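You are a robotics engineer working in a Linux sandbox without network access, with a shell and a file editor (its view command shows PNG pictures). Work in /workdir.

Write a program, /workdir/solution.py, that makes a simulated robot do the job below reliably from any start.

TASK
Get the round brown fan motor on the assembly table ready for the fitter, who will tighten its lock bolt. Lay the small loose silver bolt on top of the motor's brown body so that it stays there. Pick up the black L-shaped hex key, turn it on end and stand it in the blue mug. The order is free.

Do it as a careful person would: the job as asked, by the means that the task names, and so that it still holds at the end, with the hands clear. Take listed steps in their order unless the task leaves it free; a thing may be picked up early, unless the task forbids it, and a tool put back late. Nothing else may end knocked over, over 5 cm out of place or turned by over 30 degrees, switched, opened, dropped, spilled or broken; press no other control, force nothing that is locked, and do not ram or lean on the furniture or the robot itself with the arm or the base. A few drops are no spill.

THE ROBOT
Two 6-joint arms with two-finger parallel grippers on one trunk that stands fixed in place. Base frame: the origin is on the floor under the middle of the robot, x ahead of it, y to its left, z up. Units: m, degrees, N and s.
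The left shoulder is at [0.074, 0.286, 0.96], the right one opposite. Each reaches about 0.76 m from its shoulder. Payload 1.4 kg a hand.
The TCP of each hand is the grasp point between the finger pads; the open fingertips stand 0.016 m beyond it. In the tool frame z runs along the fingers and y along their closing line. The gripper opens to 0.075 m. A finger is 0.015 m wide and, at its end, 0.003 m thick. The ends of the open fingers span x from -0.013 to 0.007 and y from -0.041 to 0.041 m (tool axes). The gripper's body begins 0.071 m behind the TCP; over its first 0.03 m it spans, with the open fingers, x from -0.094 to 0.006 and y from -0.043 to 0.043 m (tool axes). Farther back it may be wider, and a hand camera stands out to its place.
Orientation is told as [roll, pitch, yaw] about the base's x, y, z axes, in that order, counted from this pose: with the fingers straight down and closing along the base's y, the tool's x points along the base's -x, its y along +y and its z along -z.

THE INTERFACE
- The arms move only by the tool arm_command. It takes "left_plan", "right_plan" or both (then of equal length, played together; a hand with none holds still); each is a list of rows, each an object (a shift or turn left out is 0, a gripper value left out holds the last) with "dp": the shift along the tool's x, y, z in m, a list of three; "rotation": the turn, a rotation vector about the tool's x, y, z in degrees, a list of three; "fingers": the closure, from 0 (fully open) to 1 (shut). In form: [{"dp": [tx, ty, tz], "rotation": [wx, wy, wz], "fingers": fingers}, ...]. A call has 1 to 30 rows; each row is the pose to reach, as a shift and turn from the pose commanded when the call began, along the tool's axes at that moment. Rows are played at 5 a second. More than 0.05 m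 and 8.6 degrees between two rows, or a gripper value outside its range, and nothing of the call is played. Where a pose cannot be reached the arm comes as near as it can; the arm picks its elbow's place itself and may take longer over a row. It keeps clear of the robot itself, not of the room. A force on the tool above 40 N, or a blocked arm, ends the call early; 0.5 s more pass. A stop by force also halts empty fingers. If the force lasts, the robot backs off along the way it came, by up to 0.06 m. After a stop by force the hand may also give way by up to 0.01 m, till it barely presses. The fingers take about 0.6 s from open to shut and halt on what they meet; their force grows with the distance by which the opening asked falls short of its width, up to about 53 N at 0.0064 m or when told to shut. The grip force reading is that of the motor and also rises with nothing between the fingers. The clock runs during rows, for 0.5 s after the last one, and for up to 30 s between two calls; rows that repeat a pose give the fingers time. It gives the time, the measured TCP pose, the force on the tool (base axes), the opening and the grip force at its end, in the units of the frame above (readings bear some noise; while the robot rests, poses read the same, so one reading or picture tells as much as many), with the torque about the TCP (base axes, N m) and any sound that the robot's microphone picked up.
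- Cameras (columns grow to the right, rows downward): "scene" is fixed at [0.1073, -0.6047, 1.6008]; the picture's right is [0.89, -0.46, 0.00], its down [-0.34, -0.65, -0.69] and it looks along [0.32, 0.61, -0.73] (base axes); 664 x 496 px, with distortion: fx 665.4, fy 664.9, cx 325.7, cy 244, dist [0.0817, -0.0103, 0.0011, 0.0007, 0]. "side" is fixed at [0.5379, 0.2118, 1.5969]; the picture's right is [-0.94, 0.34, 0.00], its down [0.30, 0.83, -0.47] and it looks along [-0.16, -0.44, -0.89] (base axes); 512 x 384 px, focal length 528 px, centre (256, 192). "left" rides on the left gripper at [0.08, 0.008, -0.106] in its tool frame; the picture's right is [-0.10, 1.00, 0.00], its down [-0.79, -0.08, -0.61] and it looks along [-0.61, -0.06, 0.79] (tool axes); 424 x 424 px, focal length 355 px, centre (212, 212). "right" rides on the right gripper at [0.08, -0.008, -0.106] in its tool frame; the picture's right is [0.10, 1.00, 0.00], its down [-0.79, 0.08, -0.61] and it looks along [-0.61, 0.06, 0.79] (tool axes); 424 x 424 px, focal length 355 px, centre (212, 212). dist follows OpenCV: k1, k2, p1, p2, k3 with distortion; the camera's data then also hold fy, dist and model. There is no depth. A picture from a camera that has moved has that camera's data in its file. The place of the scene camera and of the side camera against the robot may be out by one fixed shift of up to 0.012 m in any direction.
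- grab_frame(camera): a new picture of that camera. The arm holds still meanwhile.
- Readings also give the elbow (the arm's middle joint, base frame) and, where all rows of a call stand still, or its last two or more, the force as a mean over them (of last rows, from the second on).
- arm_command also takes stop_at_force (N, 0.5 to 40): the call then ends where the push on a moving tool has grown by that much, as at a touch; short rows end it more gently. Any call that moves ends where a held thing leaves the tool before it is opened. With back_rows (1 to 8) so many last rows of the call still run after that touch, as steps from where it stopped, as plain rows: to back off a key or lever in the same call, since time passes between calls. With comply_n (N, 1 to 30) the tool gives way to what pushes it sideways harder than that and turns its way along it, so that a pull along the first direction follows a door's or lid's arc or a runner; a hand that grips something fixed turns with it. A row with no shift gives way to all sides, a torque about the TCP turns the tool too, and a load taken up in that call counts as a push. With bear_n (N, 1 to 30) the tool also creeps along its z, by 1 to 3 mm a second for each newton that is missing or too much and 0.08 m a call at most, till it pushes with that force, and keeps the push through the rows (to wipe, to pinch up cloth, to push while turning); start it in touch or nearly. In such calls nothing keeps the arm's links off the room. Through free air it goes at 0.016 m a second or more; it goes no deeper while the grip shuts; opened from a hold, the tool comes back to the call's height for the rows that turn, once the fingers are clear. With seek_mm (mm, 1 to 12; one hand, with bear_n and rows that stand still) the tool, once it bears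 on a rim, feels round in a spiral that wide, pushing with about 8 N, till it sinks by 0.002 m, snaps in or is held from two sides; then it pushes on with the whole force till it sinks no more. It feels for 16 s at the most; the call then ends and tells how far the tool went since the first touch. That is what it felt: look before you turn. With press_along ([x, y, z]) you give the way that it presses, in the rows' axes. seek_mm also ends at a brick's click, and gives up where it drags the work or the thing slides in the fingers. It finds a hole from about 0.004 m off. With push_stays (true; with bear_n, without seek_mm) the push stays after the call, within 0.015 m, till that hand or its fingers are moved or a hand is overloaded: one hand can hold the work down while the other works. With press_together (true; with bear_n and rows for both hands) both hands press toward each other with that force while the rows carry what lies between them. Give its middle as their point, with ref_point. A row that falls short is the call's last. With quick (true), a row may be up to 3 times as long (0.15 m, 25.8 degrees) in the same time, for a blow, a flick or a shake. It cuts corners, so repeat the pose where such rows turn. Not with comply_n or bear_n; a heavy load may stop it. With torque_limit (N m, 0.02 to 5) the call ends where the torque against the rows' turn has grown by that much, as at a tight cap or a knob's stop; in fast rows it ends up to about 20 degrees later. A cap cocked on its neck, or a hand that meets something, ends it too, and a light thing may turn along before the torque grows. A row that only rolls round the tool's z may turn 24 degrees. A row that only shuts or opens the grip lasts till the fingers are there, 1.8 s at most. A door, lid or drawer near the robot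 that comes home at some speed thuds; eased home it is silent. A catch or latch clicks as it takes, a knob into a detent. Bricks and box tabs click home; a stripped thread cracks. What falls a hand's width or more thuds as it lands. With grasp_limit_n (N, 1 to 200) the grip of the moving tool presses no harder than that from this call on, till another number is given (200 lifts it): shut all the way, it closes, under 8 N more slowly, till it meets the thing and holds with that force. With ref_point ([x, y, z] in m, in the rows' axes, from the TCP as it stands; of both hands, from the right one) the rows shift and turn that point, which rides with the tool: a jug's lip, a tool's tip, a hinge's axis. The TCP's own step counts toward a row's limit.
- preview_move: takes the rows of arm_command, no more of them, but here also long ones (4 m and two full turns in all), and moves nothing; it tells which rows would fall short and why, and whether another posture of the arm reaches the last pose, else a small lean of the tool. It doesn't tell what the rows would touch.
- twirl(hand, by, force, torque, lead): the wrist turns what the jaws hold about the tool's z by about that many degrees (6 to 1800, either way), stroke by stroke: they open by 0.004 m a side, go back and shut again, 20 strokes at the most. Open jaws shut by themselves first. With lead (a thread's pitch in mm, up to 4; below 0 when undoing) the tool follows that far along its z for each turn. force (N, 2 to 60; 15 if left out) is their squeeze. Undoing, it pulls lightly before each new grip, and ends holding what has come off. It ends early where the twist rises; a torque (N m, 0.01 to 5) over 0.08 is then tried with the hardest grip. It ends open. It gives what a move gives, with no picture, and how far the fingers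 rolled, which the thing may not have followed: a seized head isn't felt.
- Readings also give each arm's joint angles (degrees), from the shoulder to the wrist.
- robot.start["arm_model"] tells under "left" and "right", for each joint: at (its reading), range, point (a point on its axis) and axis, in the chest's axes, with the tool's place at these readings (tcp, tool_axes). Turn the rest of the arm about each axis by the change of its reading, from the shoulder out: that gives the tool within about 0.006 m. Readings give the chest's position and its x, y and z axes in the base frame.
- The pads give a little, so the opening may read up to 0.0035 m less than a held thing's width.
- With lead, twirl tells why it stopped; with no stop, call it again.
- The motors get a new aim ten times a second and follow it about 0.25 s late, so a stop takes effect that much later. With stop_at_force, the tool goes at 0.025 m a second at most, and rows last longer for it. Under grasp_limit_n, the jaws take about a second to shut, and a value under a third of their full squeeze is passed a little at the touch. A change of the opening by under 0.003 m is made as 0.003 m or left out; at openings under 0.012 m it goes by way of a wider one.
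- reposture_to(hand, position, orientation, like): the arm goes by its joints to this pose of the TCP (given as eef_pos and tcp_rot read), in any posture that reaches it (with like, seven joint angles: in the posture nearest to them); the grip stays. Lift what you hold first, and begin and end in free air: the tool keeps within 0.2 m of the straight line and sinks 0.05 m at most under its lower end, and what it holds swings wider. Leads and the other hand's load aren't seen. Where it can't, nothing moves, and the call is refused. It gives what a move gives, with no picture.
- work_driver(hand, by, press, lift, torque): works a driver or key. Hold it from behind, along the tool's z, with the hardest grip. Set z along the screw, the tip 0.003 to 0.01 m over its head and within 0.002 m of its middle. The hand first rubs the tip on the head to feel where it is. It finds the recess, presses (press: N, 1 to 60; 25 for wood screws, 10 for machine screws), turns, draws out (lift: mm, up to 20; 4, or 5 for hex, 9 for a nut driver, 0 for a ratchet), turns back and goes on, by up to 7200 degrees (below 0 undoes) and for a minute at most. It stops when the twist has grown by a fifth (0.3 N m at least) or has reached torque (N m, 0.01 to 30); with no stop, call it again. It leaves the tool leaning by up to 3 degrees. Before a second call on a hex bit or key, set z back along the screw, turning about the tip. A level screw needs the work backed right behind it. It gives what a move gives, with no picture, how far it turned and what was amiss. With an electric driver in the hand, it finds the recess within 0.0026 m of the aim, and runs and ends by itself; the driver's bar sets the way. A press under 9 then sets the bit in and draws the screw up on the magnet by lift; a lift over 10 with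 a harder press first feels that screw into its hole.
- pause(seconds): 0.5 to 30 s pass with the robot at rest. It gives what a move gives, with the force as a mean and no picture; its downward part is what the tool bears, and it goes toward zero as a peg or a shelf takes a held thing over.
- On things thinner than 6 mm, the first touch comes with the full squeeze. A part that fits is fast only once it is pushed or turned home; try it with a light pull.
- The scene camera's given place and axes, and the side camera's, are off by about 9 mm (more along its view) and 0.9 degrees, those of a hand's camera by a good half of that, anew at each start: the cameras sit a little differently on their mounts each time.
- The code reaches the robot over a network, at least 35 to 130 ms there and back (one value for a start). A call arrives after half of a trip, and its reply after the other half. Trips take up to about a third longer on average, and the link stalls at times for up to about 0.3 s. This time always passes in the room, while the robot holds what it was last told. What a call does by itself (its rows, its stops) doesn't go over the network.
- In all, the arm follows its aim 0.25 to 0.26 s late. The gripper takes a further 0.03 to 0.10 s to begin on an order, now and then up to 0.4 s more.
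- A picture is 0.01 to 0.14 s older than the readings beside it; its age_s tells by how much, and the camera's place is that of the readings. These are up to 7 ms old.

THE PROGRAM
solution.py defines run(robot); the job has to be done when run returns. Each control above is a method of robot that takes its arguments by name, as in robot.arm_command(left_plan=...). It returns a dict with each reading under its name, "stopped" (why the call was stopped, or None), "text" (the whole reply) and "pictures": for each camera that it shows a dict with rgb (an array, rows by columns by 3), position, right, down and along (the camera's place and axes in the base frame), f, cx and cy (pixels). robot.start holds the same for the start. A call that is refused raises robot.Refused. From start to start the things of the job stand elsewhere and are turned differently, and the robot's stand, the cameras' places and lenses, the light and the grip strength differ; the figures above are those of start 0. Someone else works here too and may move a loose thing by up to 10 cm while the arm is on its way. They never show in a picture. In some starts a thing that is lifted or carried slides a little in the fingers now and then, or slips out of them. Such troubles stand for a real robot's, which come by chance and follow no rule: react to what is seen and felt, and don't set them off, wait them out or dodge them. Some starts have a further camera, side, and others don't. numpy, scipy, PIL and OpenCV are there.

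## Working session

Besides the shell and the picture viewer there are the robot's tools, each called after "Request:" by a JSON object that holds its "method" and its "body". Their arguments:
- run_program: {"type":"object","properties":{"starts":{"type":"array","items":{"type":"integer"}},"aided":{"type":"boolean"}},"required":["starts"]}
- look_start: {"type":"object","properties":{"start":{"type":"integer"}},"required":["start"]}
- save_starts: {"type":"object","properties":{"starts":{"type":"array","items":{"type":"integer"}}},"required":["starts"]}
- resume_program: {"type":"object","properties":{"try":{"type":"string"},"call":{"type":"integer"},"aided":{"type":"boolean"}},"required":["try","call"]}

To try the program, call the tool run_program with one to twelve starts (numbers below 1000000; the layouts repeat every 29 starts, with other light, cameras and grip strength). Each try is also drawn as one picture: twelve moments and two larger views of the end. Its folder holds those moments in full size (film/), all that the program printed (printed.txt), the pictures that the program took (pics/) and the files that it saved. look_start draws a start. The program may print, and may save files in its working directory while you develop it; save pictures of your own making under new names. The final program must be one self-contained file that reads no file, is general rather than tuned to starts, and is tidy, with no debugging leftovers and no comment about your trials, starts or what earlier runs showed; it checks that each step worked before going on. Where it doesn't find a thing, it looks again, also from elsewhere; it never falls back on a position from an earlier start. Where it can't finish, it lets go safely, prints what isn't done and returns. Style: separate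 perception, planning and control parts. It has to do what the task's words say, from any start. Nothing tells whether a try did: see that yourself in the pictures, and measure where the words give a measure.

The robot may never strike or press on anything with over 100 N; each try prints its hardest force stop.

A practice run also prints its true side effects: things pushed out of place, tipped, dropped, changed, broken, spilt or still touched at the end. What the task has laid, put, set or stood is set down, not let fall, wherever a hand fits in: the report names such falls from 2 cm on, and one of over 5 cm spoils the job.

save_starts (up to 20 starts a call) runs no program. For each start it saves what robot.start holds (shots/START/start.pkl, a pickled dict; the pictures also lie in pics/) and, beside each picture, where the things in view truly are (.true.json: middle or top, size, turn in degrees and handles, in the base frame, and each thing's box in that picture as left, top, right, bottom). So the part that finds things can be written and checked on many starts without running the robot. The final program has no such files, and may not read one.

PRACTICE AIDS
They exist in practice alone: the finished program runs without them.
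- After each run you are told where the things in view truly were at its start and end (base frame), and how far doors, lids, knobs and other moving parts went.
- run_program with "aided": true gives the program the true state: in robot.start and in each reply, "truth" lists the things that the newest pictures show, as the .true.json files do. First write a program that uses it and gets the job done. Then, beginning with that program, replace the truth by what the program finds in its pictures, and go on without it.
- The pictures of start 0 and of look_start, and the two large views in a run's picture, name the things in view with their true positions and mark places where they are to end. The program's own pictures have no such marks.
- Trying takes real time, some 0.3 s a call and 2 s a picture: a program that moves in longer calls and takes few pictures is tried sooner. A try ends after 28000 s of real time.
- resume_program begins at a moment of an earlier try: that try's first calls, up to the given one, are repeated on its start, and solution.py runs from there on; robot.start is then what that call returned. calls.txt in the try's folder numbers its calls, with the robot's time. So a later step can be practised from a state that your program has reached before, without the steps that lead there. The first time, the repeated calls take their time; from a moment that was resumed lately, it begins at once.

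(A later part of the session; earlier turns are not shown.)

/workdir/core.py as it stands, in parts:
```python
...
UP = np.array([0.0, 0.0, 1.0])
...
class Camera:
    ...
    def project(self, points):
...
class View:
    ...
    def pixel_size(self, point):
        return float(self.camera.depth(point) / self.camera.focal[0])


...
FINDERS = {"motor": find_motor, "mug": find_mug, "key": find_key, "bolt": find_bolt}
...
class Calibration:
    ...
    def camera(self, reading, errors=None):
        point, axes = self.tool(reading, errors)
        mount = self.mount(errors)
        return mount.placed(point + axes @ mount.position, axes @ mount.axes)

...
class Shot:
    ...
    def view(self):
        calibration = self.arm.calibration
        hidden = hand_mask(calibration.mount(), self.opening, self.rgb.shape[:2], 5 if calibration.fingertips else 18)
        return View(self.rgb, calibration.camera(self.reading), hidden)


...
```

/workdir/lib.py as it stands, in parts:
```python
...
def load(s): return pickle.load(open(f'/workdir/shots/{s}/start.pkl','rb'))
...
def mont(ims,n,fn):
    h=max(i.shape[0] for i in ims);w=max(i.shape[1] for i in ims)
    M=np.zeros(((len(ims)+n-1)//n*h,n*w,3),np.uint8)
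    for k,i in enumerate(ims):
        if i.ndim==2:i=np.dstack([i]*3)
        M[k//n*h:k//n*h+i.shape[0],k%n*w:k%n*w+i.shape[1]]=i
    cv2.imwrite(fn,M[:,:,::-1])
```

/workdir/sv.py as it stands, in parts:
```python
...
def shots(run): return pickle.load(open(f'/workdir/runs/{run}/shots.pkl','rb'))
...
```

```bash
cd /workdir && cat src/50_control.py src/55_tracking.py
```

```text
# ---------------------------------------------------------------------------
# Control
# ---------------------------------------------------------------------------
class Setback(Exception):
    """A step did not work out; the job may try it again."""


class Arm:
    """One arm with its gripper and camera, commanded in true poses."""
    ROW_SHIFT, ROW_TURN, ROWS_PER_CALL = 0.035, 7.0, 22
    FEELING_ROWS, FEELING_REACH = 10, 0.025

    def __init__(self, robot, hand):
        self.robot, self.hand = robot, hand
        self.kinematics = Kinematics(robot.start, hand)
        self.grip = None
        self.take(robot.start)
        camera, read = Camera.of(robot.start["pictures"][hand]), self.reading
        self.calibration = Calibration(camera.placed(read.axes.T @ (camera.position - read.point),
                                                     read.axes.T @ camera.axes))

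    def take(self, reply):
        """Note the readings of a reply."""
        def value(name):
            return np.array(reply[f"{self.hand}_{name}"], float)

        self.opening, self.force = float(value("gripper_width")), value("force")
        axes = Rotation.from_euler("xyz", value("tcp_rot"), degrees=True).as_matrix() @ FINGERS_DOWN
        self.reading = self.reading_at(value("eef_pos"), axes)
        self.stopped = reply["stopped"]

    def reading_at(self, point, axes):
        return Reading(point, axes, *self.kinematics.posture(point, axes).slopes())

    @property
    def pose(self):
        point, axes = self.calibration.tool(self.reading)
        yaw = bearing(axes[:, 1]) - 90.0
        lean = float(np.degrees(np.arctan2(axes[:, 2] @ level(yaw), -axes[2, 2])))
        return Pose(point, self.kinematics.unwound(yaw, point), lean)

    def send(self, rows, **options):
        self.take(self.robot.arm_command(**{f"{self.hand}_plan": rows}, **options))

    def row(self, pose):
        point, axes = self.calibration.as_read(self.reading_at(pose.point, pose.axes))
        return {"dp": (self.reading.axes.T @ (point - self.reading.point)).tolist(),
                "rotation": turn_of(self.reading.axes.T @ axes).tolist()}

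    def move(self, goal, opening=None, row_shift=ROW_SHIFT):
        """Go to a pose on a straight line."""
        poses = Pose.along([self.pose, goal], row_shift, self.ROW_TURN)
        count = len(poses.yaw)
        for chunk in np.array_split(np.arange(count), 1 + (count - 1) // self.ROWS_PER_CALL):
            rows = within_row_limits([self.row(poses[index]) for index in chunk])
            if opening is not None:
                rows[0]["fingers"] = 1.0 - opening / FULL_OPENING
            self.send(rows)
            if self.stopped:
                raise Setback(f"the {self.hand} arm was stopped: {self.stopped}")
        self.check_load()

    def check_load(self):
        if self.grip is not None and self.opening < self.grip.least_width:
            raise Setback(f"the {self.hand} hand is empty")

    def settle(self, pose, tolerance):
        """Correct what the soft joints leave of a move."""
        for _ in range(3):
            if np.linalg.norm(self.pose.point - pose.point) > tolerance:
                self.move(pose)

    def lower_to(self, pose, heights):
        """Come down on a pose in stages, each of which also corrects the sideways error of the last.

        The joints' friction swallows about a centimetre when a move reverses, so none does.
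        """
        for height in heights:
            self.move(pose.raised(height), row_shift=0.012)

    def feel_down(self):
        """Creep down until something bears the hand. Tells whether something did."""
        start = self.reading.point[2]
        self.send([{}] * self.FEELING_ROWS, bear_n=2, press_along=(-UP @ self.reading.axes).tolist())
        return start - self.reading.point[2] < self.FEELING_REACH

    def set_opening(self, opening):
        self.send([{"fingers": 1.0 - opening / FULL_OPENING}] * 2)

    def close_on(self, grip):
        self.set_opening(0.0)
        if not grip.least_width < self.opening < grip.greatest_width:
            raise Setback(f"the {self.hand} hand closed to {self.opening:.4f} m")
        self.grip = grip

    def let_go(self, opening):
        self.grip = None
        self.set_opening(opening)

    def picture(self):
        """A new picture of the hand's camera, with the reading that belongs to it."""
        picture = self.robot.grab_frame(camera=self.hand)["pictures"][self.hand]
        camera, mount = Camera.of(picture), self.calibration.given_mount
        axes = camera.axes @ mount.axes.T
        return picture["rgb"], self.reading_at(camera.position - axes @ mount.position, axes)


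def within_row_limits(rows):
    """The rows, with further ones put in wherever a step is longer than the robot takes."""
    result, last = [], np.zeros(6)
    for row in rows:
        now = np.r_[row["dp"], row["rotation"]]
        count = int(max(np.linalg.norm((now - last)[:3]) / 0.048, np.linalg.norm((now - last)[3:]) / 8.4)) + 1
        for values in np.linspace(last, now, count + 1)[1:]:
            result.append({"dp": values[:3].tolist(), "rotation": values[3:].tolist()})
        last = now
    return result
@dataclass
class Shot:
    """A picture of a hand's camera with the readings that belong to it."""
    arm: Arm
    rgb: np.ndarray
    reading: Reading
    opening: float

    @property
    def level(self):
        """Whether the camera looks out over the table rather than down on it."""
        return self.reading.axes[2, 2] > -0.85

    def view(self):
        calibration = self.arm.calibration
        hidden = hand_mask(calibration.mount(), self.opening, self.rgb.shape[:2], 5 if calibration.fingertips else 18)
        return View(self.rgb, calibration.camera(self.reading), hidden)


class Bench:
    """What is known about the things on the table, and the looks and moves that keep it up to date."""
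    SIDES = {"left": 1, "right": -1}
    # Where each hand surveys the table from: TCP, yaw and lean.
    SURVEY = {"left": [((0.29, 0.24, 1.00), 5, 42), ((0.29, 0.20, 1.01), -10, 12),
                       ((0.31, 0.02, 1.00), 38, 42), ((0.31, 0.02, 1.01), -5, 15)],
              "right": [((0.29, -0.24, 1.01), -40, 22), ((0.29, -0.24, 1.01), 5, 15)]}
    # How each thing is looked at: height of the aim, distance of the camera, picture row and lean.
    FAR_LOOK = {"motor": (0.04, 0.30, 130, 20), "mug": (0.05, 0.27, 120, 20),
                "key": (0.0, 0.27, 120, 10), "bolt": (0.0, 0.25, 110, 10)}
    NEAR_LOOK = {"motor": (0.05, 0.22, 135, 30), "mug": (0.05, 0.22, 90, 30),
                 "key": (0.0, 0.20, 125, 5), "bolt": (0.0, 0.16, 110, 10)}
    CHECK_LOOK = {"motor": (0.05, 0.24, 130, 10), "mug": (0.06, 0.21, 110, 10)}

    def __init__(self, robot):
        self.robot = robot
        self.arms = {hand: Arm(robot, hand) for hand in self.SIDES}
        self.fixed_cameras = [name for name in ("scene", "side") if name in robot.start["pictures"]]
        self.things, self.tote = {}, np.zeros((0, 3))
        self.survey_shots, self.last_shot = [], None

    # --- moving among the things ---
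    def planner(self, arm):
        return Planner(arm.kinematics, arm.calibration.mount(), obstacles_of(self.things, self.tote),
                       arm.opening, arm.grip and arm.grip.load)

    def travel(self, arm, goal):
        waypoints = self.planner(arm).route(arm.pose, goal)
        if waypoints is None:
            raise Setback(f"no safe way for the {arm.hand} arm")
        for waypoint in waypoints:
            arm.move(waypoint)

    def park(self, arm):
        outward = 55.0 * self.SIDES[arm.hand]
        place = np.r_[(arm.kinematics.base + 0.27 * level(outward))[:2], TABLE_Z + 0.23]
        if gap(arm.pose.point, place) > 0.05:
            self.travel(arm, Pose(place, outward / 2, 12.0))

    def make_way_for(self, arm):
        for other in self.arms.values():
            if other is not arm:
                self.park(other)

    # --- looking ---
    def shoot(self, arm):
        rgb, reading = arm.picture()
        if arm.opening > FULL_OPENING - 0.001:
            tips = find_fingertips(rgb, arm.calibration.given_mount)
            if tips is not None:
                arm.calibration.add_fingertips(tips)
        self.last_shot = Shot(arm, rgb, reading, arm.opening)
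        return self.last_shot

    def survey(self):
        """First look at everything, from the fixed cameras and from well above the table."""
        self.note_best([View(self.robot.start["pictures"][name]["rgb"], Camera.of(self.robot.start["pictures"][name]))
                        for name in self.fixed_cameras])
        for arm in sorted(self.arms.values(), key=lambda arm: abs(arm.pose.point[1])):
            self.make_way_for(arm)
            for point, yaw, lean in self.SURVEY[arm.hand]:
                self.travel(arm, Pose(np.array(point), yaw, lean))
                shot = self.shoot(arm)
                self.survey_shots.append(shot)
                for name in ("motor", "mug", "key"):
                    thing = FINDERS[name](shot.view())
                    if thing and thing.score > SURE_SCORE[name]:
                        arm.calibration.add_sighting(shot.reading, thing)
        self.note_best([shot.view() for shot in self.survey_shots])
        self.map_furniture()

    def note_best(self, views):
        for name, finder in FINDERS.items():
            seen = [thing for thing in map(finder, views) if thing and thing.score > SURE_SCORE[name]]
            if seen:
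                self.things[name] = max(seen, key=lambda thing: thing.score)

    def map_furniture(self):
        """Place the post and the tote from the survey pictures, with the calibration as it now stands."""
        post = find_post([shot.view() for shot in self.survey_shots if shot.arm.hand == "left" and shot.level])
        if post:
            self.things["post"] = post
        self.tote = np.concatenate([find_tote(shot.view(), find_mug(shot.view()))
                                    for shot in self.survey_shots if shot.arm.hand == "right"])

    def glance(self, arm, name, near, search):
        """Find a thing near a place in a new picture of the hand's camera."""
        shot = self.shoot(arm)
        thing = FINDERS[name](shot.view(), near, search)
        if thing is None or thing.score < LEAST_SCORE[name]:
            return None
        arm.calibration.add_sighting(shot.reading, thing)
        self.things[name] = thing
        return self.reread(name)

    def reread(self, name):
        """Place a thing anew from the last picture, with the calibration as it now stands."""
        thing = FINDERS[name](self.last_shot.view(), middle_of(self.things[name]), 0.08)
        if thing is not None and gap(thing.place, self.things[name].place) < 0.04:
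            self.things[name] = thing
        return self.things[name]

    def look_at(self, arm, name, place, look, yaw=None, lean=None):
        height, distance, row, usual_lean = look[name]
        pose = self.planner(arm).look_pose(np.r_[place[:2], TABLE_Z + height], distance, row,
                                           arm.kinematics.facing(place) if yaw is None else yaw,
                                           usual_lean if lean is None else lean)
        if pose is None:
            return None
        self.travel(arm, pose)
        return self.glance(arm, name, place, 0.16)

    def guesses(self, arm, name):
        """Places where a thing may be: the last known, those that the fixed cameras show, then all over the table."""
        if name in self.things:
            yield middle_of(self.things[name])
        if arm.grip is None:
            self.park(arm)
        seen = []
        for camera in self.fixed_cameras:
            picture = self.robot.grab_frame(camera=camera)["pictures"][camera]
            seen.append(FINDERS[name](View(picture["rgb"], Camera.of(picture))))
        for thing in sorted(filter(None, seen), key=lambda thing: -thing.score):
            yield middle_of(thing)
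        places = np.column_stack(combinations([0.37, 0.50, 0.63], np.arange(-0.48, 0.35, 0.16), [TABLE_Z]))
        start = self.things[name].place if name in self.things else arm.kinematics.base
        yield from sorted(places, key=lambda place: gap(place, start))

    def locate(self, arm, name):
        """Find a thing with this arm's camera, wherever it now is."""
        self.make_way_for(arm)
        for place in self.guesses(arm, name):
            thing = self.look_at(arm, name, place, self.FAR_LOOK)
            if thing:
                return thing
        self.things.pop(name, None)
        raise Setback(f"the {name} was not found")

    def home_in(self, arm, name, plan):
        """Plan on a thing and look at it from near the planned pose, till the look confirms the plan."""
        for _ in range(4):
            before = self.things[name]
            pose = plan(before)
            thing = self.look_at(arm, name, middle_of(before), self.NEAR_LOOK, pose.yaw, min(max(pose.lean, 0), 35))
            if thing is None:
                self.locate(arm, name)
            elif gap(middle_of(thing), middle_of(before)) < 0.02 and abs(arm.pose.yaw - plan(thing).yaw) < 65:
                return thing
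        raise Setback(f"the {name} did not stay in sight")
```

```bash
cd /workdir && cat src/60_job.py src/dev_tail.py
```

```text
# ---------------------------------------------------------------------------
# The job
# ---------------------------------------------------------------------------
FINGER_ENDS = np.array([[x, 0.0, TIP_Z] for x in TIP_X])
APPROACH = (0.035, 0.022, 0.012)
ATTEMPTS = 6


def required(plan, what):
    if plan is None:
        raise Setback(f"no way to {what}")
    return plan


def pick_up(bench, arm, name, plan):
    """Take a lying thing; plan gives the grip for the thing as last seen."""
    grip = plan(bench.home_in(arm, name, lambda thing: plan(thing).pose))
    for _ in range(3):
        arm.set_opening(grip.opening)
        bench.travel(arm, grip.pose.raised(APPROACH[0]))
        arm.lower_to(grip.pose, APPROACH[1:])
        if not arm.feel_down():
            arm.settle(grip.pose.raised(-0.002), 0.002)
            break
        if arm.pose.point[2] > grip.pose.point[2] + 0.009:
            raise Setback(f"the fingers met something above the {name}")
        arm.calibration.add_touch(arm.reading, FINGER_ENDS, TABLE_Z)
        grip = grip_like(grip, bench.planner(arm), bench.reread(name))
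        miss = np.abs((arm.pose.point - grip.pose.point) @ np.column_stack([level(grip.pose.yaw), level(grip.pose.yaw + 90)]))
        if miss[0] < 0.004 and miss[1] < 0.007:
            break
        arm.move(grip.pose.raised(APPROACH[0] + 0.01))
    slip = (grip.pose.point - arm.pose.point) @ grip.pose.axes * [1, 0, 1]
    arm.close_on(replace(grip, load=grip.load + np.r_[slip, 0.0]))
    arm.calibration.forget(name)
    arm.move(arm.pose.raised(0.06), row_shift=0.015)


def set_down(arm, pose, heights, release, tolerance):
    """Lower the held thing until it is borne, and let go only if that is at the expected height."""
    arm.lower_to(pose, heights)
    borne = arm.feel_down()
    arm.check_load()
    if not borne or not -tolerance[0] < arm.pose.point[2] - pose.point[2] < tolerance[1]:
        arm.move(pose.raised(heights[0] + 0.015))
        return False
    arm.let_go(release)
    return True


def choose_arm(bench, plan):
    """The arm for which a plan is worth most, with that plan; None for both if neither has one."""
    plans = [(arm, plan(bench.planner(arm))) for arm in bench.arms.values()]
    return max(((arm, plan) for arm, plan in plans if plan), key=lambda pair: pair[1].worth, default=(None, None))


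def nearest_arm(bench, name):
    if name not in bench.things:
        return bench.arms["left" if name in ("key", "mug") else "right"]
    return min(bench.arms.values(), key=lambda arm: gap(arm.kinematics.base, bench.things[name].place))


def make_known(bench, *names):
    for name in names:
        if name not in bench.things:
            bench.locate(nearest_arm(bench, name), name)


# --- the key ---------------------------------------------------------------
def shift_key(bench):
    """Lay the key anew where and how an arm can take it for the mug."""
    things = bench.things
    least_x = min(middle_of(things[name])[0] for name in ("key", "bolt", "motor", "mug") if name in things) + 0.02
    choices = [(arm, plan_key_shift(bench.planner(arm), things["key"], bench.planner(next_arm), things["mug"], least_x))
               for arm in bench.arms.values() for next_arm in bench.arms.values()]
    arm, (grip, rest) = required(max((choice for choice in choices if choice[1]), default=None,
                                     key=lambda choice: choice[1][0].worth), "take the key")
    key = bench.locate(arm, "key")
    if gap(key.place, grip.thing.place) > 0.04:
        return
    pick_up(bench, arm, "key", lambda key: grip_like(grip, bench.planner(arm), key))
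    bench.travel(arm, rest.raised(APPROACH[0]))
    required(set_down(arm, rest, APPROACH[1:], KEY_OPENING, (0.012, 0.015)) or None, "lay the key down")
    arm.move(arm.pose.raised(0.06), row_shift=0.015)
    arm.let_go(FULL_OPENING)
    things["key"] = replace(things["key"], place=rest.point + rest.axes @ grip.load[0, :3],
                            heading=rest.yaw + 180.0 * grip.reverse)


def stand_key(bench):
    def plan_grip(planner):
        return plan_key_grip(planner, bench.things["key"], bench.things["mug"])

    make_known(bench, "mug", "key")
    arm = None
    for _ in range(4):
        best_arm, grip = choose_arm(bench, plan_grip)
        if grip is None or grip.worth < LEAST_KEY_WORTH:
            if arm is None:
                arm = nearest_arm(bench, "key")
                bench.locate(arm, "key")
            else:
                shift_key(bench)
                arm = None
        elif best_arm is arm:
            break
        else:
            arm = best_arm
            bench.locate(arm, "mug")
            bench.locate(arm, "key")
            bench.map_furniture()
    else:
        raise Setback("no good grip on the key")
    pick_up(bench, arm, "key", lambda key: required(plan_grip(bench.planner(arm)), "take the key"))

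    def plan_stand(mug):
        return required(plan_key_stand(bench.planner(arm), mug, arm.grip), "reach into the mug")[0]

    for _ in range(3):
        pose = plan_stand(bench.home_in(arm, "mug", plan_stand))
        bench.travel(arm, pose.raised(KEY_ENTRY_HEIGHT + 0.01))
        if set_down(arm, pose, (KEY_ENTRY_HEIGHT, 0.086, 0.055, 0.028, 0.014), KEY_RELEASE, (0.012, 0.02)):
            arm.move(arm.pose.shifted(-0.05 * pose.axes[:, 2] + 0.015 * UP), row_shift=0.01)
            arm.let_go(FULL_OPENING)
            return arm
    raise Setback("the key did not reach the mug's floor")


# --- the bolt --------------------------------------------------------------
def lay_bolt(bench):
    def plan_grip(planner):
        grip = plan_bolt_grip(planner, bench.things["bolt"])
        seat = grip and plan_bolt_seat(planner, bench.things["motor"], grip)
        return seat and replace(grip, worth=grip.worth + seat[1])

    make_known(bench, "motor", "bolt")
    arm = None
    for _ in range(3):
        best_arm = choose_arm(bench, plan_grip)[0] or nearest_arm(bench, "bolt")
        if best_arm is arm:
            break
        arm = best_arm
        bench.locate(arm, "motor")
        bench.locate(arm, "bolt")
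        bench.map_furniture()
    pick_up(bench, arm, "bolt", lambda bolt: required(plan_grip(bench.planner(arm)), "take the bolt"))

    def plan_seat(motor):
        return required(plan_bolt_seat(bench.planner(arm), motor, arm.grip), "reach the motor's top")[0]

    for _ in range(3):
        pose = plan_seat(bench.home_in(arm, "motor", plan_seat))
        bench.travel(arm, pose.shifted(0.05 * UP - 0.015 * level(pose.yaw)))
        if set_down(arm, pose, APPROACH, BOLT_RELEASE, (0.009, 0.012)):
            arm.move(arm.pose.shifted(0.05 * UP - 0.015 * level(pose.yaw)), row_shift=0.01)
            arm.let_go(FULL_OPENING)
            return arm
    raise Setback("the bolt did not reach the motor's top")


# --- the whole -------------------------------------------------------------
def is_done(bench, arm, holder, evidence, least):
    """Look at the motor or the mug, from a second side if need be, and judge the result."""
    thing = bench.locate(arm, holder)
    for swing in (0.0, 40.0, -40.0):
        seen = bench.look_at(arm, holder, thing.place, bench.CHECK_LOOK, arm.kinematics.facing(thing.place) + swing)
        if seen and evidence(bench.last_shot.view(), seen) > least:
            return True
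    return False


def recover(bench, arm):
    """After a setback: lay down what the hand still holds, open it and lift it clear."""
    arm.let_go(max(arm.opening, 0.045))
    arm.move(arm.pose.raised(0.05), row_shift=0.015)
    arm.let_go(FULL_OPENING)


def run(robot):
    bench = Bench(robot)
    bench.survey()
    for step, holder, evidence, least in ((stand_key, "mug", key_in_mug, 0.6), (lay_bolt, "motor", bolt_on_motor, 0.7)):
        for _ in range(2):
            try:
                arm = step(bench)
                if is_done(bench, arm, holder, evidence, least):
                    break
            except Setback as setback:
                print(setback)
                for arm in bench.arms.values():
                    if arm.opening < 0.07:
                        recover(bench, arm)
    for arm in bench.arms.values():
        bench.park(arm)
import sys, time, pickle; sys.path.insert(0,'/workdir')
import dev
_run=run; _T={}; _R=[None]; _shots=[]
def _true(T):
    for t in T or []:
        if 'centre' not in t: continue
        n=t['name']; c=np.array(t['centre']); y=t['yaw']
        if n=='fan motor': _T['motor']=(c*[1,1,0]+UP*.78,None,t)
        if n=='enamel mug': _T['mug']=((c-0.016*level(y))*[1,1,0]+UP*.78,y,t)
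        if n=='hex key': _T['key']=(c+.0447*level(y)-.0152*level(y+90),y+180,t)
        if n=='mounting bolt': _T['bolt']=(c,y,t)
_f=open('trace.txt','w')
def _p(*a): print(len(_R[0].log)-1,*a,file=_f,flush=True)
def _ps(p): return f'({p.point[0]:.3f} {p.point[1]:.3f} {p.point[2]:.3f} y{p.yaw:.0f} l{p.lean:.0f})'
def _ts(t):
    if t is None: return 'None'
    s=f'{t.place.round(3)} h{t.heading or 0:.0f} s{t.score:.2f}'
    if t.name in _T: s+=f' err{((t.place-_T[t.name][0])*1e3).round(0)}'
    return s
def _wrap(o,n,f):
    g=getattr(o,n) if not isinstance(o,dict) else o[n]
    def w(*a,**k):
        r=g(*a,**k); _true(_R[0].log[-1][2].get('truth')); f(r,*a,**k); return r
    if isinstance(o,dict): o[n]=w
    else: setattr(o,n,w)
def _gl(r,b,arm,name,near,search):
    _p('glance',arm.hand,name,_ts(r),_ps(arm.pose),f'mis{arm.calibration.misfit:.0f} n{len(arm.calibration.rests)} t{len(arm.calibration.fingertips)}')
    _keep(b.last_shot,name,r,near)
def _keep(s,name,r,near=None):
    c=s.arm.calibration; cam=c.camera(s.reading); m=c.mount()
    _shots.append(dict(i=len(_R[0].log)-1,name=name,rgb=s.rgb,cam=(cam.position,cam.axes,cam.focal,cam.centre),mount=(m.position,m.axes,m.focal,m.centre),opening=s.opening,near=near,found=r and (r.place,r.heading,r.score),hand=s.arm.hand,truth={k:v[:2] for k,v in _T.items()}))
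_wrap(Bench,'glance',_gl)
def _sv(r,b):
    _p('survey',*[f'\n     {n} {_ts(t)}' for n,t in b.things.items()],'tote',len(b.tote),b.tote[:,1].max() if len(b.tote) else '')
    for s in b.survey_shots: _keep(s,'survey',None)
_wrap(Bench,'survey',_sv)
_wrap(Bench,'map_furniture',lambda r,b:_p('post',_ts(b.things.get('post'))))
_wrap(Bench,'travel',lambda r,b,arm,g:np.linalg.norm(arm.pose.point-g.point)>.02 and _p('TRAVEL MISS',arm.hand,_ps(g),_ps(arm.pose)))
_last=[None]
_wrap(Arm,'lower_to',lambda r,arm,p,h:(_last.__setitem__(0,p),_p('lower',_ps(p),'miss',((arm.pose.point-p.point)*1e3).round(1))))
def _fd(r,arm):
    _p('feel',r,'miss',((arm.pose.point-_last[0].point)*1e3).round(1),'F',arm.force,'w',arm.opening)
    if EXTRA: rgb,rd=arm.picture(); _keep(Shot(arm,rgb,rd,arm.opening),'feel',None)
_wrap(Arm,'feel_down',_fd)
def _co(r,arm,g):
    _p('closed',arm.opening,'rev',g.reverse,'worth',round(g.worth,2),'miss',((arm.pose.point-g.pose.point)@g.pose.axes*1e3).round(1))
_wrap(Arm,'close_on',_co)
for _n in('key_in_mug','bolt_on_motor'): _wrap(globals(),_n,lambda r,v,t,_n=_n:(_p(_n,round(r,2),_T.get(_n[:_n.index('_')],[0,0,''])[2]),_shots[-1].update(name=_n,evidence=r)))
_wrap(globals(),'shift_key',lambda r,b:_p('shifted key'))
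def _init(s,*a): Exception.__init__(s,*a); _p('SETBACK',*a)
Setback.__init__=_init
EXTRA=True
def run(robot):
    _R[0]=dev.Rec(robot); _true(robot.start.get('truth')); t0=time.process_time()
    try: _run(_R[0])
    finally:
        _p('cpu',round(time.process_time()-t0)); pickle.dump(_shots,open('shots.pkl','wb'))
        for n,k,o in _R[0].log[1:]:
            if k.get('camera') in('left','right'): o['pictures']={}
        _R[0].save()
```

```bash
cd /workdir && cat sv.py lg.py tp.py dev.py lib.py fitdim.py build.py; cat cov.py
```

```text
"sv.py ncols scale filter runs... : montage of kept shots with found marks"
import sys,pickle,lib,cv2,re
from core import *
def shots(run): return pickle.load(open(f'/workdir/runs/{run}/shots.pkl','rb'))
def view(d): return View(d['rgb'],Camera(*d['cam']),hand_mask(Camera(*d['mount']),d['opening'],(424,424),5))
def draw(im,cam,name,place,h):
    if name=='bolt': P=bolt_outline(cam,place,h)[0]
    elif name=='key': P=place+np.linspace(0,KEY_LONG,8)[:,None]*level(h)
    elif name in('motor','bolt_on_motor'): P=np.r_[ring(.0718,.032,24),ring(.008,.115,8)]+place
    else: P=np.r_[ring(RIM_RADIUS,RIM_HEIGHT,24),ring(.039,.002,12)]+place
    for u in cam.project(P): cv2.circle(im,tuple(np.rint(u).astype(int)),1,(255,0,0) if name in('key','bolt') else (0,255,0),-1)
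if __name__=='__main__':
    ims=[]; sc=float(sys.argv[2])
    for run in sys.argv[4:]:
        for d in shots(run):
            if not re.search(sys.argv[3],d['name']+str(d['i'])): continue
            im=d['rgb'].copy()
            if d['found']: draw(im,Camera(*d['cam']),d['name'],*d['found'][:2])
            im=cv2.resize(im,None,fx=sc,fy=sc,interpolation=cv2.INTER_AREA)
            cv2.putText(im,f"{run.split('start')[1]}:{d['i']} {d['name'][:6]} {d.get('evidence',d['found'][2] if d['found'] else 0):.2f}",(3,14),0,.5,(255,255,0),1); ims.append(im)
    lib.mont(ims,int(sys.argv[1]),'/workdir/view/a.png')
import pickle,sys,numpy as np,lib
log=pickle.load(open(sys.argv[1]+'/log.pkl','rb')); h=sys.argv[2]; a,b=int(sys.argv[3]),int(sys.argv[4])
prev=None
for i,(n,k,o) in enumerate(log):
    if h+'_eef_pos' not in o:
        if a<=i<=b: print(i,n,k)
        continue
    p=np.array(o[h+'_eef_pos']); R=lib.rot_from_reading(o[h+'_tcp_rot'])
    if a<=i<=b and prev is not None and h+'_plan' in k:
        r=k[h+'_plan']; d=prev[1]@np.array(r[-1].get('dp',[0,0,0]))
        print(i,len(r),'cmd',(d*1e3).round(1),'got',((p-prev[0])*1e3).round(1),'z',p[2],'F',o[h+'_force'],'w',o[h+'_gripper_width'],(o['stopped'] or '')[:60],{x:y for x,y in k.items() if 'plan' not in x} or '')
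    prev=(p,R)
import lib,sys,os,time
from core import *
def nominal(st,h):
    c=Camera.of(st['pictures'][h]); R=lib.rot_from_reading(st[h+'_tcp_rot']); t=np.array(st[h+'_eef_pos'])
    return c.placed(R.T@(c.position-t),R.T@c.axes)
def true_things(T):
    o={}
    for n,t in T.items():
        if 'centre' not in t: continue
        c=np.array(t['centre']); y=t['yaw']
        if n=='fan motor': o['motor']=(c*[1,1,0]+UP*.78,None)
        if n=='enamel mug': o['mug']=((c-0.016*level(y))*[1,1,0]+UP*.78,y)
        if n=='hex key': o['key']=(c+.0447*level(y)-.0152*level(y+90),y+180)
        if n=='mounting bolt': o['bolt']=(c,y)
    if 'mug' in T and 'mug' not in o: o['mug']=(np.array(T['mug']['top'])*[1,1,0]+UP*.78,T['mug']['yaw'])
    return o
F=dict(motor=find_motor,mug=find_mug,key=find_key,bolt=find_bolt)
if __name__=='__main__':
  names=sys.argv[1].split(','); tt=0; n=0
  for name in names:
    ok=[];miss=[];bad=[]
    for s in sorted(int(x) for x in os.listdir('shots')):
        st=lib.load(s); T=true_things(lib.truth(s))
        for c,p in st['pictures'].items():
            hid=hand_mask(nominal(st,c),.075,p['rgb'].shape[:2],18) if c in('left','right') else None
            v=View(p['rgb'],Camera.of(p),hid); t0=time.time(); r=F[name](v); tt+=time.time()-t0; n+=1
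            vis=v.at(v.free,T[name][0][None]+UP*.02)[0]>0
            if r is None:
                if vis: miss.append(f'{s}{c[:2]}')
            elif gap(r.place,T[name][0])>0.05: bad.append(f'{s}{c[:2]}:{r.score:.2f}@{r.place[0]:.2f},{r.place[1]:.2f}')
            else: ok.append((gap(r.place,T[name][0]),r.place[2]-.78,r.score,0 if r.heading is None else abs(wrap(r.heading-T[name][1]))))
    ok=np.array(ok); print(name,'ok',len(ok),'pct 5/50/95 of gap,dz,score,dyaw',np.percentile(ok,[5,50,95],axis=0).T.round(3).tolist(),'flips',(ok[:,3]>90).sum(),'\n  miss',' '.join(miss),'\n  BAD',' '.join(bad))
  print('s per call',tt/n)
  k=0
  for s in sorted(int(x) for x in os.listdir('shots')):
    st=lib.load(s)
    for c in('left','right'): k+=find_fingertips(st['pictures'][c]['rgb'],nominal(st,c)) is not None
  print('tips',k)
from lib import *
class Rec:
    "wraps the robot and records every reply"
    def __init__(s,robot): s.r=robot; s.log=[('start',{},robot.start)]; s.start=robot.start; s.Refused=robot.Refused
    def __getattr__(s,n):
        f=getattr(s.r,n)
        def g(**k):
            o=f(**k); s.log.append((n,k,o)); return o
        return g
    def save(s): pickle.dump(s.log,open('log.pkl','wb'))
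class Arm:
    def __init__(s,robot,hand): s.r=robot; s.h=hand; s.o=robot.start; s.kin=Kin(robot.start,hand)
    @property
    def p(s): return np.array(s.o[s.h+'_eef_pos'])
    @property
    def R(s): return rot_from_reading(s.o[s.h+'_tcp_rot'])
    def move(s,p,R=None,fingers=None,step=0.04,**kw):
        p0,Rm=s.p,s.R; R=Rm if R is None else R
        d=Rm.T@(np.array(p)-p0); w=np.degrees(Rot.from_matrix(Rm.T@R).as_rotvec())
        n=int(max(np.ceil(np.linalg.norm(d)/step),np.ceil(np.linalg.norm(w)/7),1))
        rows=[{'dp':list(map(float,d*(i+1)/n)),'rotation':list(map(float,w*(i+1)/n))} for i in range(n)]
        if fingers is not None: rows[0]['fingers']=fingers
        s.o=s.r.arm_command(**{s.h+'_plan':rows},**kw)
        print(s.h,'t',s.o['time'],'err mm',((s.p-p)*1000).round(1),'deg',np.degrees(Rot.from_matrix(s.R@R.T).as_rotvec()).round(1),'F',s.o[s.h+'_force'],s.o['stopped'],list(s.o.get('pictures',{})))
        return s.o
import numpy as np, cv2, pickle, json, os
from scipy.spatial.transform import Rotation as Rot
R0=np.diag([-1.,1.,-1.])
def rot_from_reading(rpy): return Rot.from_euler('xyz',rpy,degrees=True).as_matrix()@R0
def reading_from_rot(R): return Rot.from_matrix(R@R0.T).as_euler('xyz',degrees=True)
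def rv(axis,deg): 
    a=np.asarray(axis,float); return Rot.from_rotvec(a/np.linalg.norm(a)*np.radians(deg)).as_matrix()
def tool_rot(yaw,lean=0.,roll=0.):
    "lean>0: fingers point away from the camera side (forward at yaw 0)"
    return rv([0,0,1],yaw)@rv([0,1,0],-lean)@rv([1,0,0],roll)@R0
class Kin:
    def __init__(s,start,hand):
        m=start['arm_model'][hand]; s.idx=[0,1,3,4,5,6]
        c=np.array(start['chest position'])
        s.at=np.array(m['at'])[s.idx]; s.rng=np.array(m['range'])[s.idx]
        s.pt=np.array(m['point'])[s.idx]+c; s.ax=np.array(m['axis'])[s.idx]; s.ax/=np.linalg.norm(s.ax,axis=1)[:,None]
        s.tcp=np.array(m['tcp'])+c; s.R=Rot.from_matrix(np.array(m['tool_axes']).T).as_matrix()
    def fk(s,q):
        R=np.eye(3);t=np.zeros(3);P=[];A=[]
        for i in range(6):
            P.append(R@s.pt[i]+t);A.append(R@s.ax[i])
            Ri=cv2.Rodrigues(s.ax[i]*np.radians(q[i]-s.at[i]))[0]
            t=t+R@(s.pt[i]-Ri@s.pt[i]);R=R@Ri
        return R@s.tcp+t,R@s.R,np.array(P),np.array(A)
    def ik(s,p,R,q0,it=60,lim=True):
        q=np.array(q0,float)
        for k in range(it):
            pp,RR,P,A=s.fk(q)
            e=np.r_[p-pp,0.2*cv2.Rodrigues(R@RR.T)[0].ravel()]
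            if np.linalg.norm(e)<2e-4: break
            J=np.r_[np.cross(A,pp-P).T,0.2*A.T]
            dq=np.degrees(J.T@np.linalg.solve(J@J.T+1e-4*np.eye(6),e))
            q=q+dq*min(1,20/np.abs(dq).max())
            if lim:q=np.clip(q,s.rng[:,0],s.rng[:,1])
        return q,np.linalg.norm(e)
    def margin(s,q): return np.minimum(q-s.rng[:,0],s.rng[:,1]-q).min()
def project(p,X):
    X=np.asarray(X,float)-p['position']; z=X@p['along']; x=X@p['right']/z; y=X@p['down']/z
    if 'dist' in p:
        k1,k2,p1,p2,k3=p['dist']; r=x*x+y*y; g=1+k1*r+k2*r*r+k3*r**3
        x,y=x*g+2*p1*x*y+p2*(r+2*x*x),y*g+p1*(r+2*y*y)+2*p2*x*y
    return np.stack([x*p['f']+p['cx'],y*p.get('fy',p['f'])+p['cy']],-1)
def ray(p,uv):
    uv=np.asarray(uv,float)
    K=np.array([[p['f'],0,p['cx']],[0,p.get('fy',p['f']),p['cy']],[0,0,1]])
    n=cv2.undistortPoints(uv.reshape(-1,1,2),K,np.asarray(p.get('dist',np.zeros(5)),float)).reshape(uv.shape)
    return n[...,:1]*p['right']+n[...,1:]*p['down']+p['along']
def on_plane(p,uv,z):
    d=ray(p,uv); return p['position']+d*((z-p['position'][2])/d[...,2:])
def load(s): return pickle.load(open(f'/workdir/shots/{s}/start.pkl','rb'))
def truth(s):
    th={}
    for t in json.load(open(f'/workdir/shots/{s}/pics/000_scene.true.json'))['things']: th[t['name']]=t
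    return th
def mont(ims,n,fn):
    h=max(i.shape[0] for i in ims);w=max(i.shape[1] for i in ims)
    M=np.zeros(((len(ims)+n-1)//n*h,n*w,3),np.uint8)
    for k,i in enumerate(ims):
        if i.ndim==2:i=np.dstack([i]*3)
        M[k//n*h:k//n*h+i.shape[0],k%n*w:k%n*w+i.shape[1]]=i
    cv2.imwrite(fn,M[:,:,::-1])
import sys,core,sv,lib,pickle
from core import *
from scipy.optimize import minimize
D=[d for r in sys.argv[1:] for d in sv.shots(r) if d['name']=='mug' and d['found']][::2][:14]
V=[sv.view(d) for d in D]; P=[d['found'][0] for d in D]
def setp(x):
    core.MUG_PROFILE=((x[0],0.0),(x[1],x[2]),(x[3],0.072)); core.RIM_BEAD=x[4]; core.RIM_RADIUS=0.043-x[4]; core.RIM_HEIGHT=0.080-x[4]
def res(v,p):
    out=[]
    for c,n,im,least,inset in core.mug_contours(v,p):
        f,fall=falling_edges(v,im,v.camera.project(c)+inset*n,n,4.0); out.append((c-p,f*v.pixel_size(p+UP*.05)*1e3,fall>least,n))
    return out
x=np.array([.037,.040,.008,.0405,.0022]); setp(x)
import matplotlib; matplotlib.use('Agg')
import glob,sys
s='\n\n'.join(open(f).read() for f in sorted(glob.glob('/workdir/src/[0-9]*.py')))
open('/workdir/core.py','w').write(s)
if len(sys.argv)>1: s+='\n\n'+open('/workdir/src/'+sys.argv[1]+'_tail.py').read()
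open('/workdir/solution.py','w').write(s)
from tp import *
import time
POST={}
def things_of(s):
    T=true_things(lib.truth(s))
    th={n:Thing(n,p,h,-1) for n,(p,h) in T.items()}
    return th
if __name__=='__main__':
  for s in range(29):
    st=lib.load(s); th=things_of(s); ob=obstacles_of(th,[]); line=f'{s:2d} '; t0=time.time()
    for h in('left','right'):
        P=Planner(Kinematics(st,h),nominal(st,h),ob,.075)
        g=plan_bolt_grip(P,th['bolt']); se=g and plan_bolt_seat(P,th['motor'],g)
        line+=f'| {h[0]} bolt '+(f'{g.worth:4.2f} l{g.pose.lean:3.0f} ' if g else ' '*10)+(f'{se[1]:4.2f} l{se[0].lean:3.0f}' if se else ' '*9)
        g=plan_key_grip(P,th['key'],th['mug']); se=g and plan_key_stand(P,th['mug'],g)
        line+=' key '+(f'{g.worth:5.2f} r{int(g.reverse)} l{g.pose.lean:3.0f}>{se[0].lean:3.0f} ' if g else ' '*18)
    print(line,round(time.time()-t0,1))
```

```bash
cd /workdir && ls runs && cat runs/008_start1/trace.txt | cut -c1-170 | head -70; python3 -c "
import json
for t in json.load(open('shots/1/pics/000_scene.true.json'))['things']: print(t)
"
```

```text
003_start1
004_start2
004_start31
005_start1
005_start2
006_start1
007_start1
008_start1
14 post [0.512 0.252 0.78 ] h0 s0.82
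14 survey 
     motor [ 0.51  -0.197  0.78 ] h0 s0.96 err[-5.  3.  0.] 
     mug [ 0.528 -0.025  0.782] h0 s0.64 err[-41. -13.   2.] 
     key [ 0.337 -0.014  0.783] h95 s1.00 err[-31. -13.   1.] 
     bolt [ 0.34  -0.205  0.784] h-104 s0.93 err[-3.  5.  0.] 
     post [0.512 0.252 0.78 ] h0 s0.82 tote 24 -0.5599999999999999
16 glance right mug [ 0.563 -0.004  0.782] h0 s0.60 err[-6.  8.  2.] (0.465 -0.065 0.955 y30 l20) mis6 n2 t3
18 glance right key [0.361 0.012 0.783] h95 s1.00 err[-6. 14.  1.] (0.297 -0.015 0.919 y51 l9) mis7 n3 t4
18 post [0.512 0.252 0.78 ] h0 s0.82
23 glance left mug [ 0.539 -0.015  0.781] h0 s0.54 err[-30.  -3.   1.] (0.491 0.051 0.936 y-30 l23) mis16 n2 t3
25 glance left key [ 0.34  -0.005  0.783] h95 s1.00 err[-27.  -3.   1.] (0.321 0.098 0.914 y-39 l9) mis18 n2 t4
25 post [0.516 0.26  0.78 ] h0 s0.84
30 glance right mug [ 0.563 -0.002  0.781] h0 s0.64 err[-6. 10.  1.] (0.471 -0.058 0.963 y30 l21) mis7 n3 t5
32 glance right key [0.36  0.014 0.783] h95 s1.00 err[-8. 16.  1.] (0.301 -0.005 0.917 y52 l9) mis7 n3 t6
32 post [0.516 0.26  0.78 ] h0 s0.84
37 glance left mug [ 0.537 -0.015  0.781] h0 s0.56 err[-32.  -4.   1.] (0.489 0.051 0.939 y-31 l24) mis19 n2 t4
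39 glance left key [ 0.34  -0.005  0.783] h95 s1.00 err[-27.  -3.   1.] (0.320 0.100 0.912 y-39 l9) mis20 n2 t5
39 post [0.524 0.264 0.78 ] h0 s0.85
39 SETBACK no good grip on the key
44 glance right mug [0.563 0.001 0.781] h0 s0.61 err[-6. 12.  1.] (0.472 -0.061 0.964 y30 l21) mis8 n3 t7
46 glance right key [0.359 0.015 0.783] h94 s1.00 err[-9. 17.  1.] (0.301 -0.005 0.917 y51 l9) mis8 n3 t8
46 post [0.524 0.264 0.78 ] h0 s0.85
51 glance left mug [ 0.538 -0.017  0.782] h0 s0.55 err[-31.  -5.   2.] (0.489 0.050 0.938 y-31 l25) mis23 n2 t5
53 glance left key [ 0.341 -0.006  0.783] h95 s1.00 err[-27.  -4.   1.] (0.319 0.101 0.911 y-39 l9) mis24 n2 t5
53 post [0.52 0.26 0.78] h0 s0.87
57 glance right mug [0.563 0.002 0.781] h0 s0.63 err[-6. 13.  1.] (0.471 -0.060 0.965 y30 l20) mis8 n3 t9
59 glance right key [0.358 0.016 0.783] h94 s1.00 err[-10.  18.   1.] (0.302 -0.004 0.918 y52 l9) mis9 n3 t10
59 post [0.52 0.26 0.78] h0 s0.87
64 glance left mug [ 0.538 -0.016  0.781] h0 s0.53 err[-31.  -4.   1.] (0.489 0.052 0.939 y-32 l24) mis25 n2 t5
66 glance left key [ 0.341 -0.005  0.783] h95 s1.00 err[-27.  -3.   1.] (0.318 0.101 0.911 y-39 l9) mis27 n2 t6
66 post [0.524 0.26  0.78 ] h0 s0.86
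66 SETBACK no good grip on the key
71 glance right motor [ 0.516 -0.191  0.774] h0 s0.96 err[ 1.  9. -6.] (0.404 -0.225 0.970 y13 l19) mis15 n3 t10
73 glance right bolt [ 0.341 -0.199  0.784] h-124 s0.95 err[-2. 11.  0.] (0.307 -0.220 0.909 y18 l10) mis15 n4 t11
73 post [0.524 0.26  0.78 ] h0 s0.86
75 glance right bolt [ 0.337 -0.201  0.784] h-120 s1.00 err[-6.  9.  0.] (0.342 -0.201 0.834 y-33 l10) mis17 n4 t12
79 lower (0.336 -0.201 0.797 y-30 l10) miss [-0.1  0.8 12.3]
80 feel True miss [-1.5  0.6 -5. ] F [ 0.3 -0.6  1.6] w 0.0599
82 closed 0.0347 rev False worth 2.0 miss [3.4 1.3 1.8]
85 glance right motor [ 0.514 -0.199  0.775] h0 s0.63 err[-1.  1. -5.] (0.456 -0.207 0.915 y13 l31) mis32 n4 t12
89 lower (0.481 -0.206 0.845 y13 l30) miss [ 0.5  0.1 11.1]
90 feel True miss [5.3 0.8 1.6] F [-1.3  0.8  3.7] w 0.0347
96 glance right motor [ 0.514 -0.2    0.776] h0 s0.97 err[-1.  0. -4.] (0.414 -0.224 0.970 y12 l20) mis35 n4 t12
98 glance right motor [ 0.512 -0.2    0.773] h0 s0.73 err[-3.  0. -7.] (0.471 -0.213 0.954 y13 l11) mis43 n4 t12
98 bolt_on_motor 1.0 {'name': 'mounting bolt', 'centre': [0.496, -0.206, 0.839], 'size': [0.036, 0.012, 0.011], 'yaw': -77.0, 'tilt': 5, 'foot_top_z': [0.832, 0.846]}
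99 cpu 30
{'name': 'mounting bolt', 'centre': [0.343, -0.21, 0.784], 'size': [0.036, 0.012, 0.011], 'yaw': -118.0, 'tilt': 5, 'foot_top_z': [0.777, 0.791], 'box': [274, 349, 299, 372]}
{'name': 'fan motor', 'centre': [0.515, -0.2, 0.837], 'size': [0.146, 0.142, 0.115], 'yaw': 46.0, 'tilt': 0, 'foot_top_z': [0.78, 0.895], 'box': [359, 331, 483, 444]}
{'name': 'hex key', 'centre': [0.379, 0.044, 0.782], 'size': [0.095, 0.036, 0.005], 'yaw': -85.0, 'tilt': 0, 'foot_top_z': [0.78, 0.785], 'handles': [[0.363, 0.052, 0.782]], 'box': [354, 221, 376, 266]}
{'name': 'mug', 'top': [0.568, -0.011, 0.784], 'size': [0.057, 0.057], 'yaw': 159.0}
{'name': 'enamel mug', 'centre': [0.554, -0.006, 0.82], 'size': [0.118, 0.086, 0.08], 'yaw': 159.0, 'tilt': 0, 'foot_top_z': [0.78, 0.86], 'handles': [[0.501, 0.015, 0.831]], 'box': [446, 239, 532, 323]}
```

```bash
cd /workdir && cat > zm.py <<'E'
import sys,sv,lib,cv2,core
from core import *
ims=[]
D=[d for r in sys.argv[2:] for d in sv.shots(r) if d['name']==sys.argv[1] and d['found']]
for d in D[:4]:
    v=sv.view(d); t=FINDERS[sys.argv[1]](v,d['found'][0],.08); p=t.place
    c=v.camera.project(p+UP*.045); R=int(.075/v.pixel_size(p+UP*.05)*(1 if sys.argv[1]=='mug' else 1.3)); k=480/(2*R)
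    M=np.array([[k,0,240-k*c[0]],[0,k,240-k*c[1]]]); im=cv2.warpAffine(d['rgb'],M,(480,480),flags=cv2.INTER_CUBIC)
    for pts,n,_,_,inset in (mug_contours if sys.argv[1]=='mug' else motor_contours)(v,p):
        for u in v.camera.project(pts)+inset*n: cv2.circle(im,tuple(np.rint(M@np.r_[u,1]).astype(int)),1,(255,0,0) if sys.argv[1]=='mug' else (0,255,0),-1)
    cv2.putText(im,f'{t.score:.2f} dz{(p[2]-.78)*1e3:.0f}',(3,14),0,.5,(255,255,0),1); ims.append(im)
lib.mont(ims,2,'view/a.png')
E
python3 zm.py mug 008_start1
```

```text
(no output)
```

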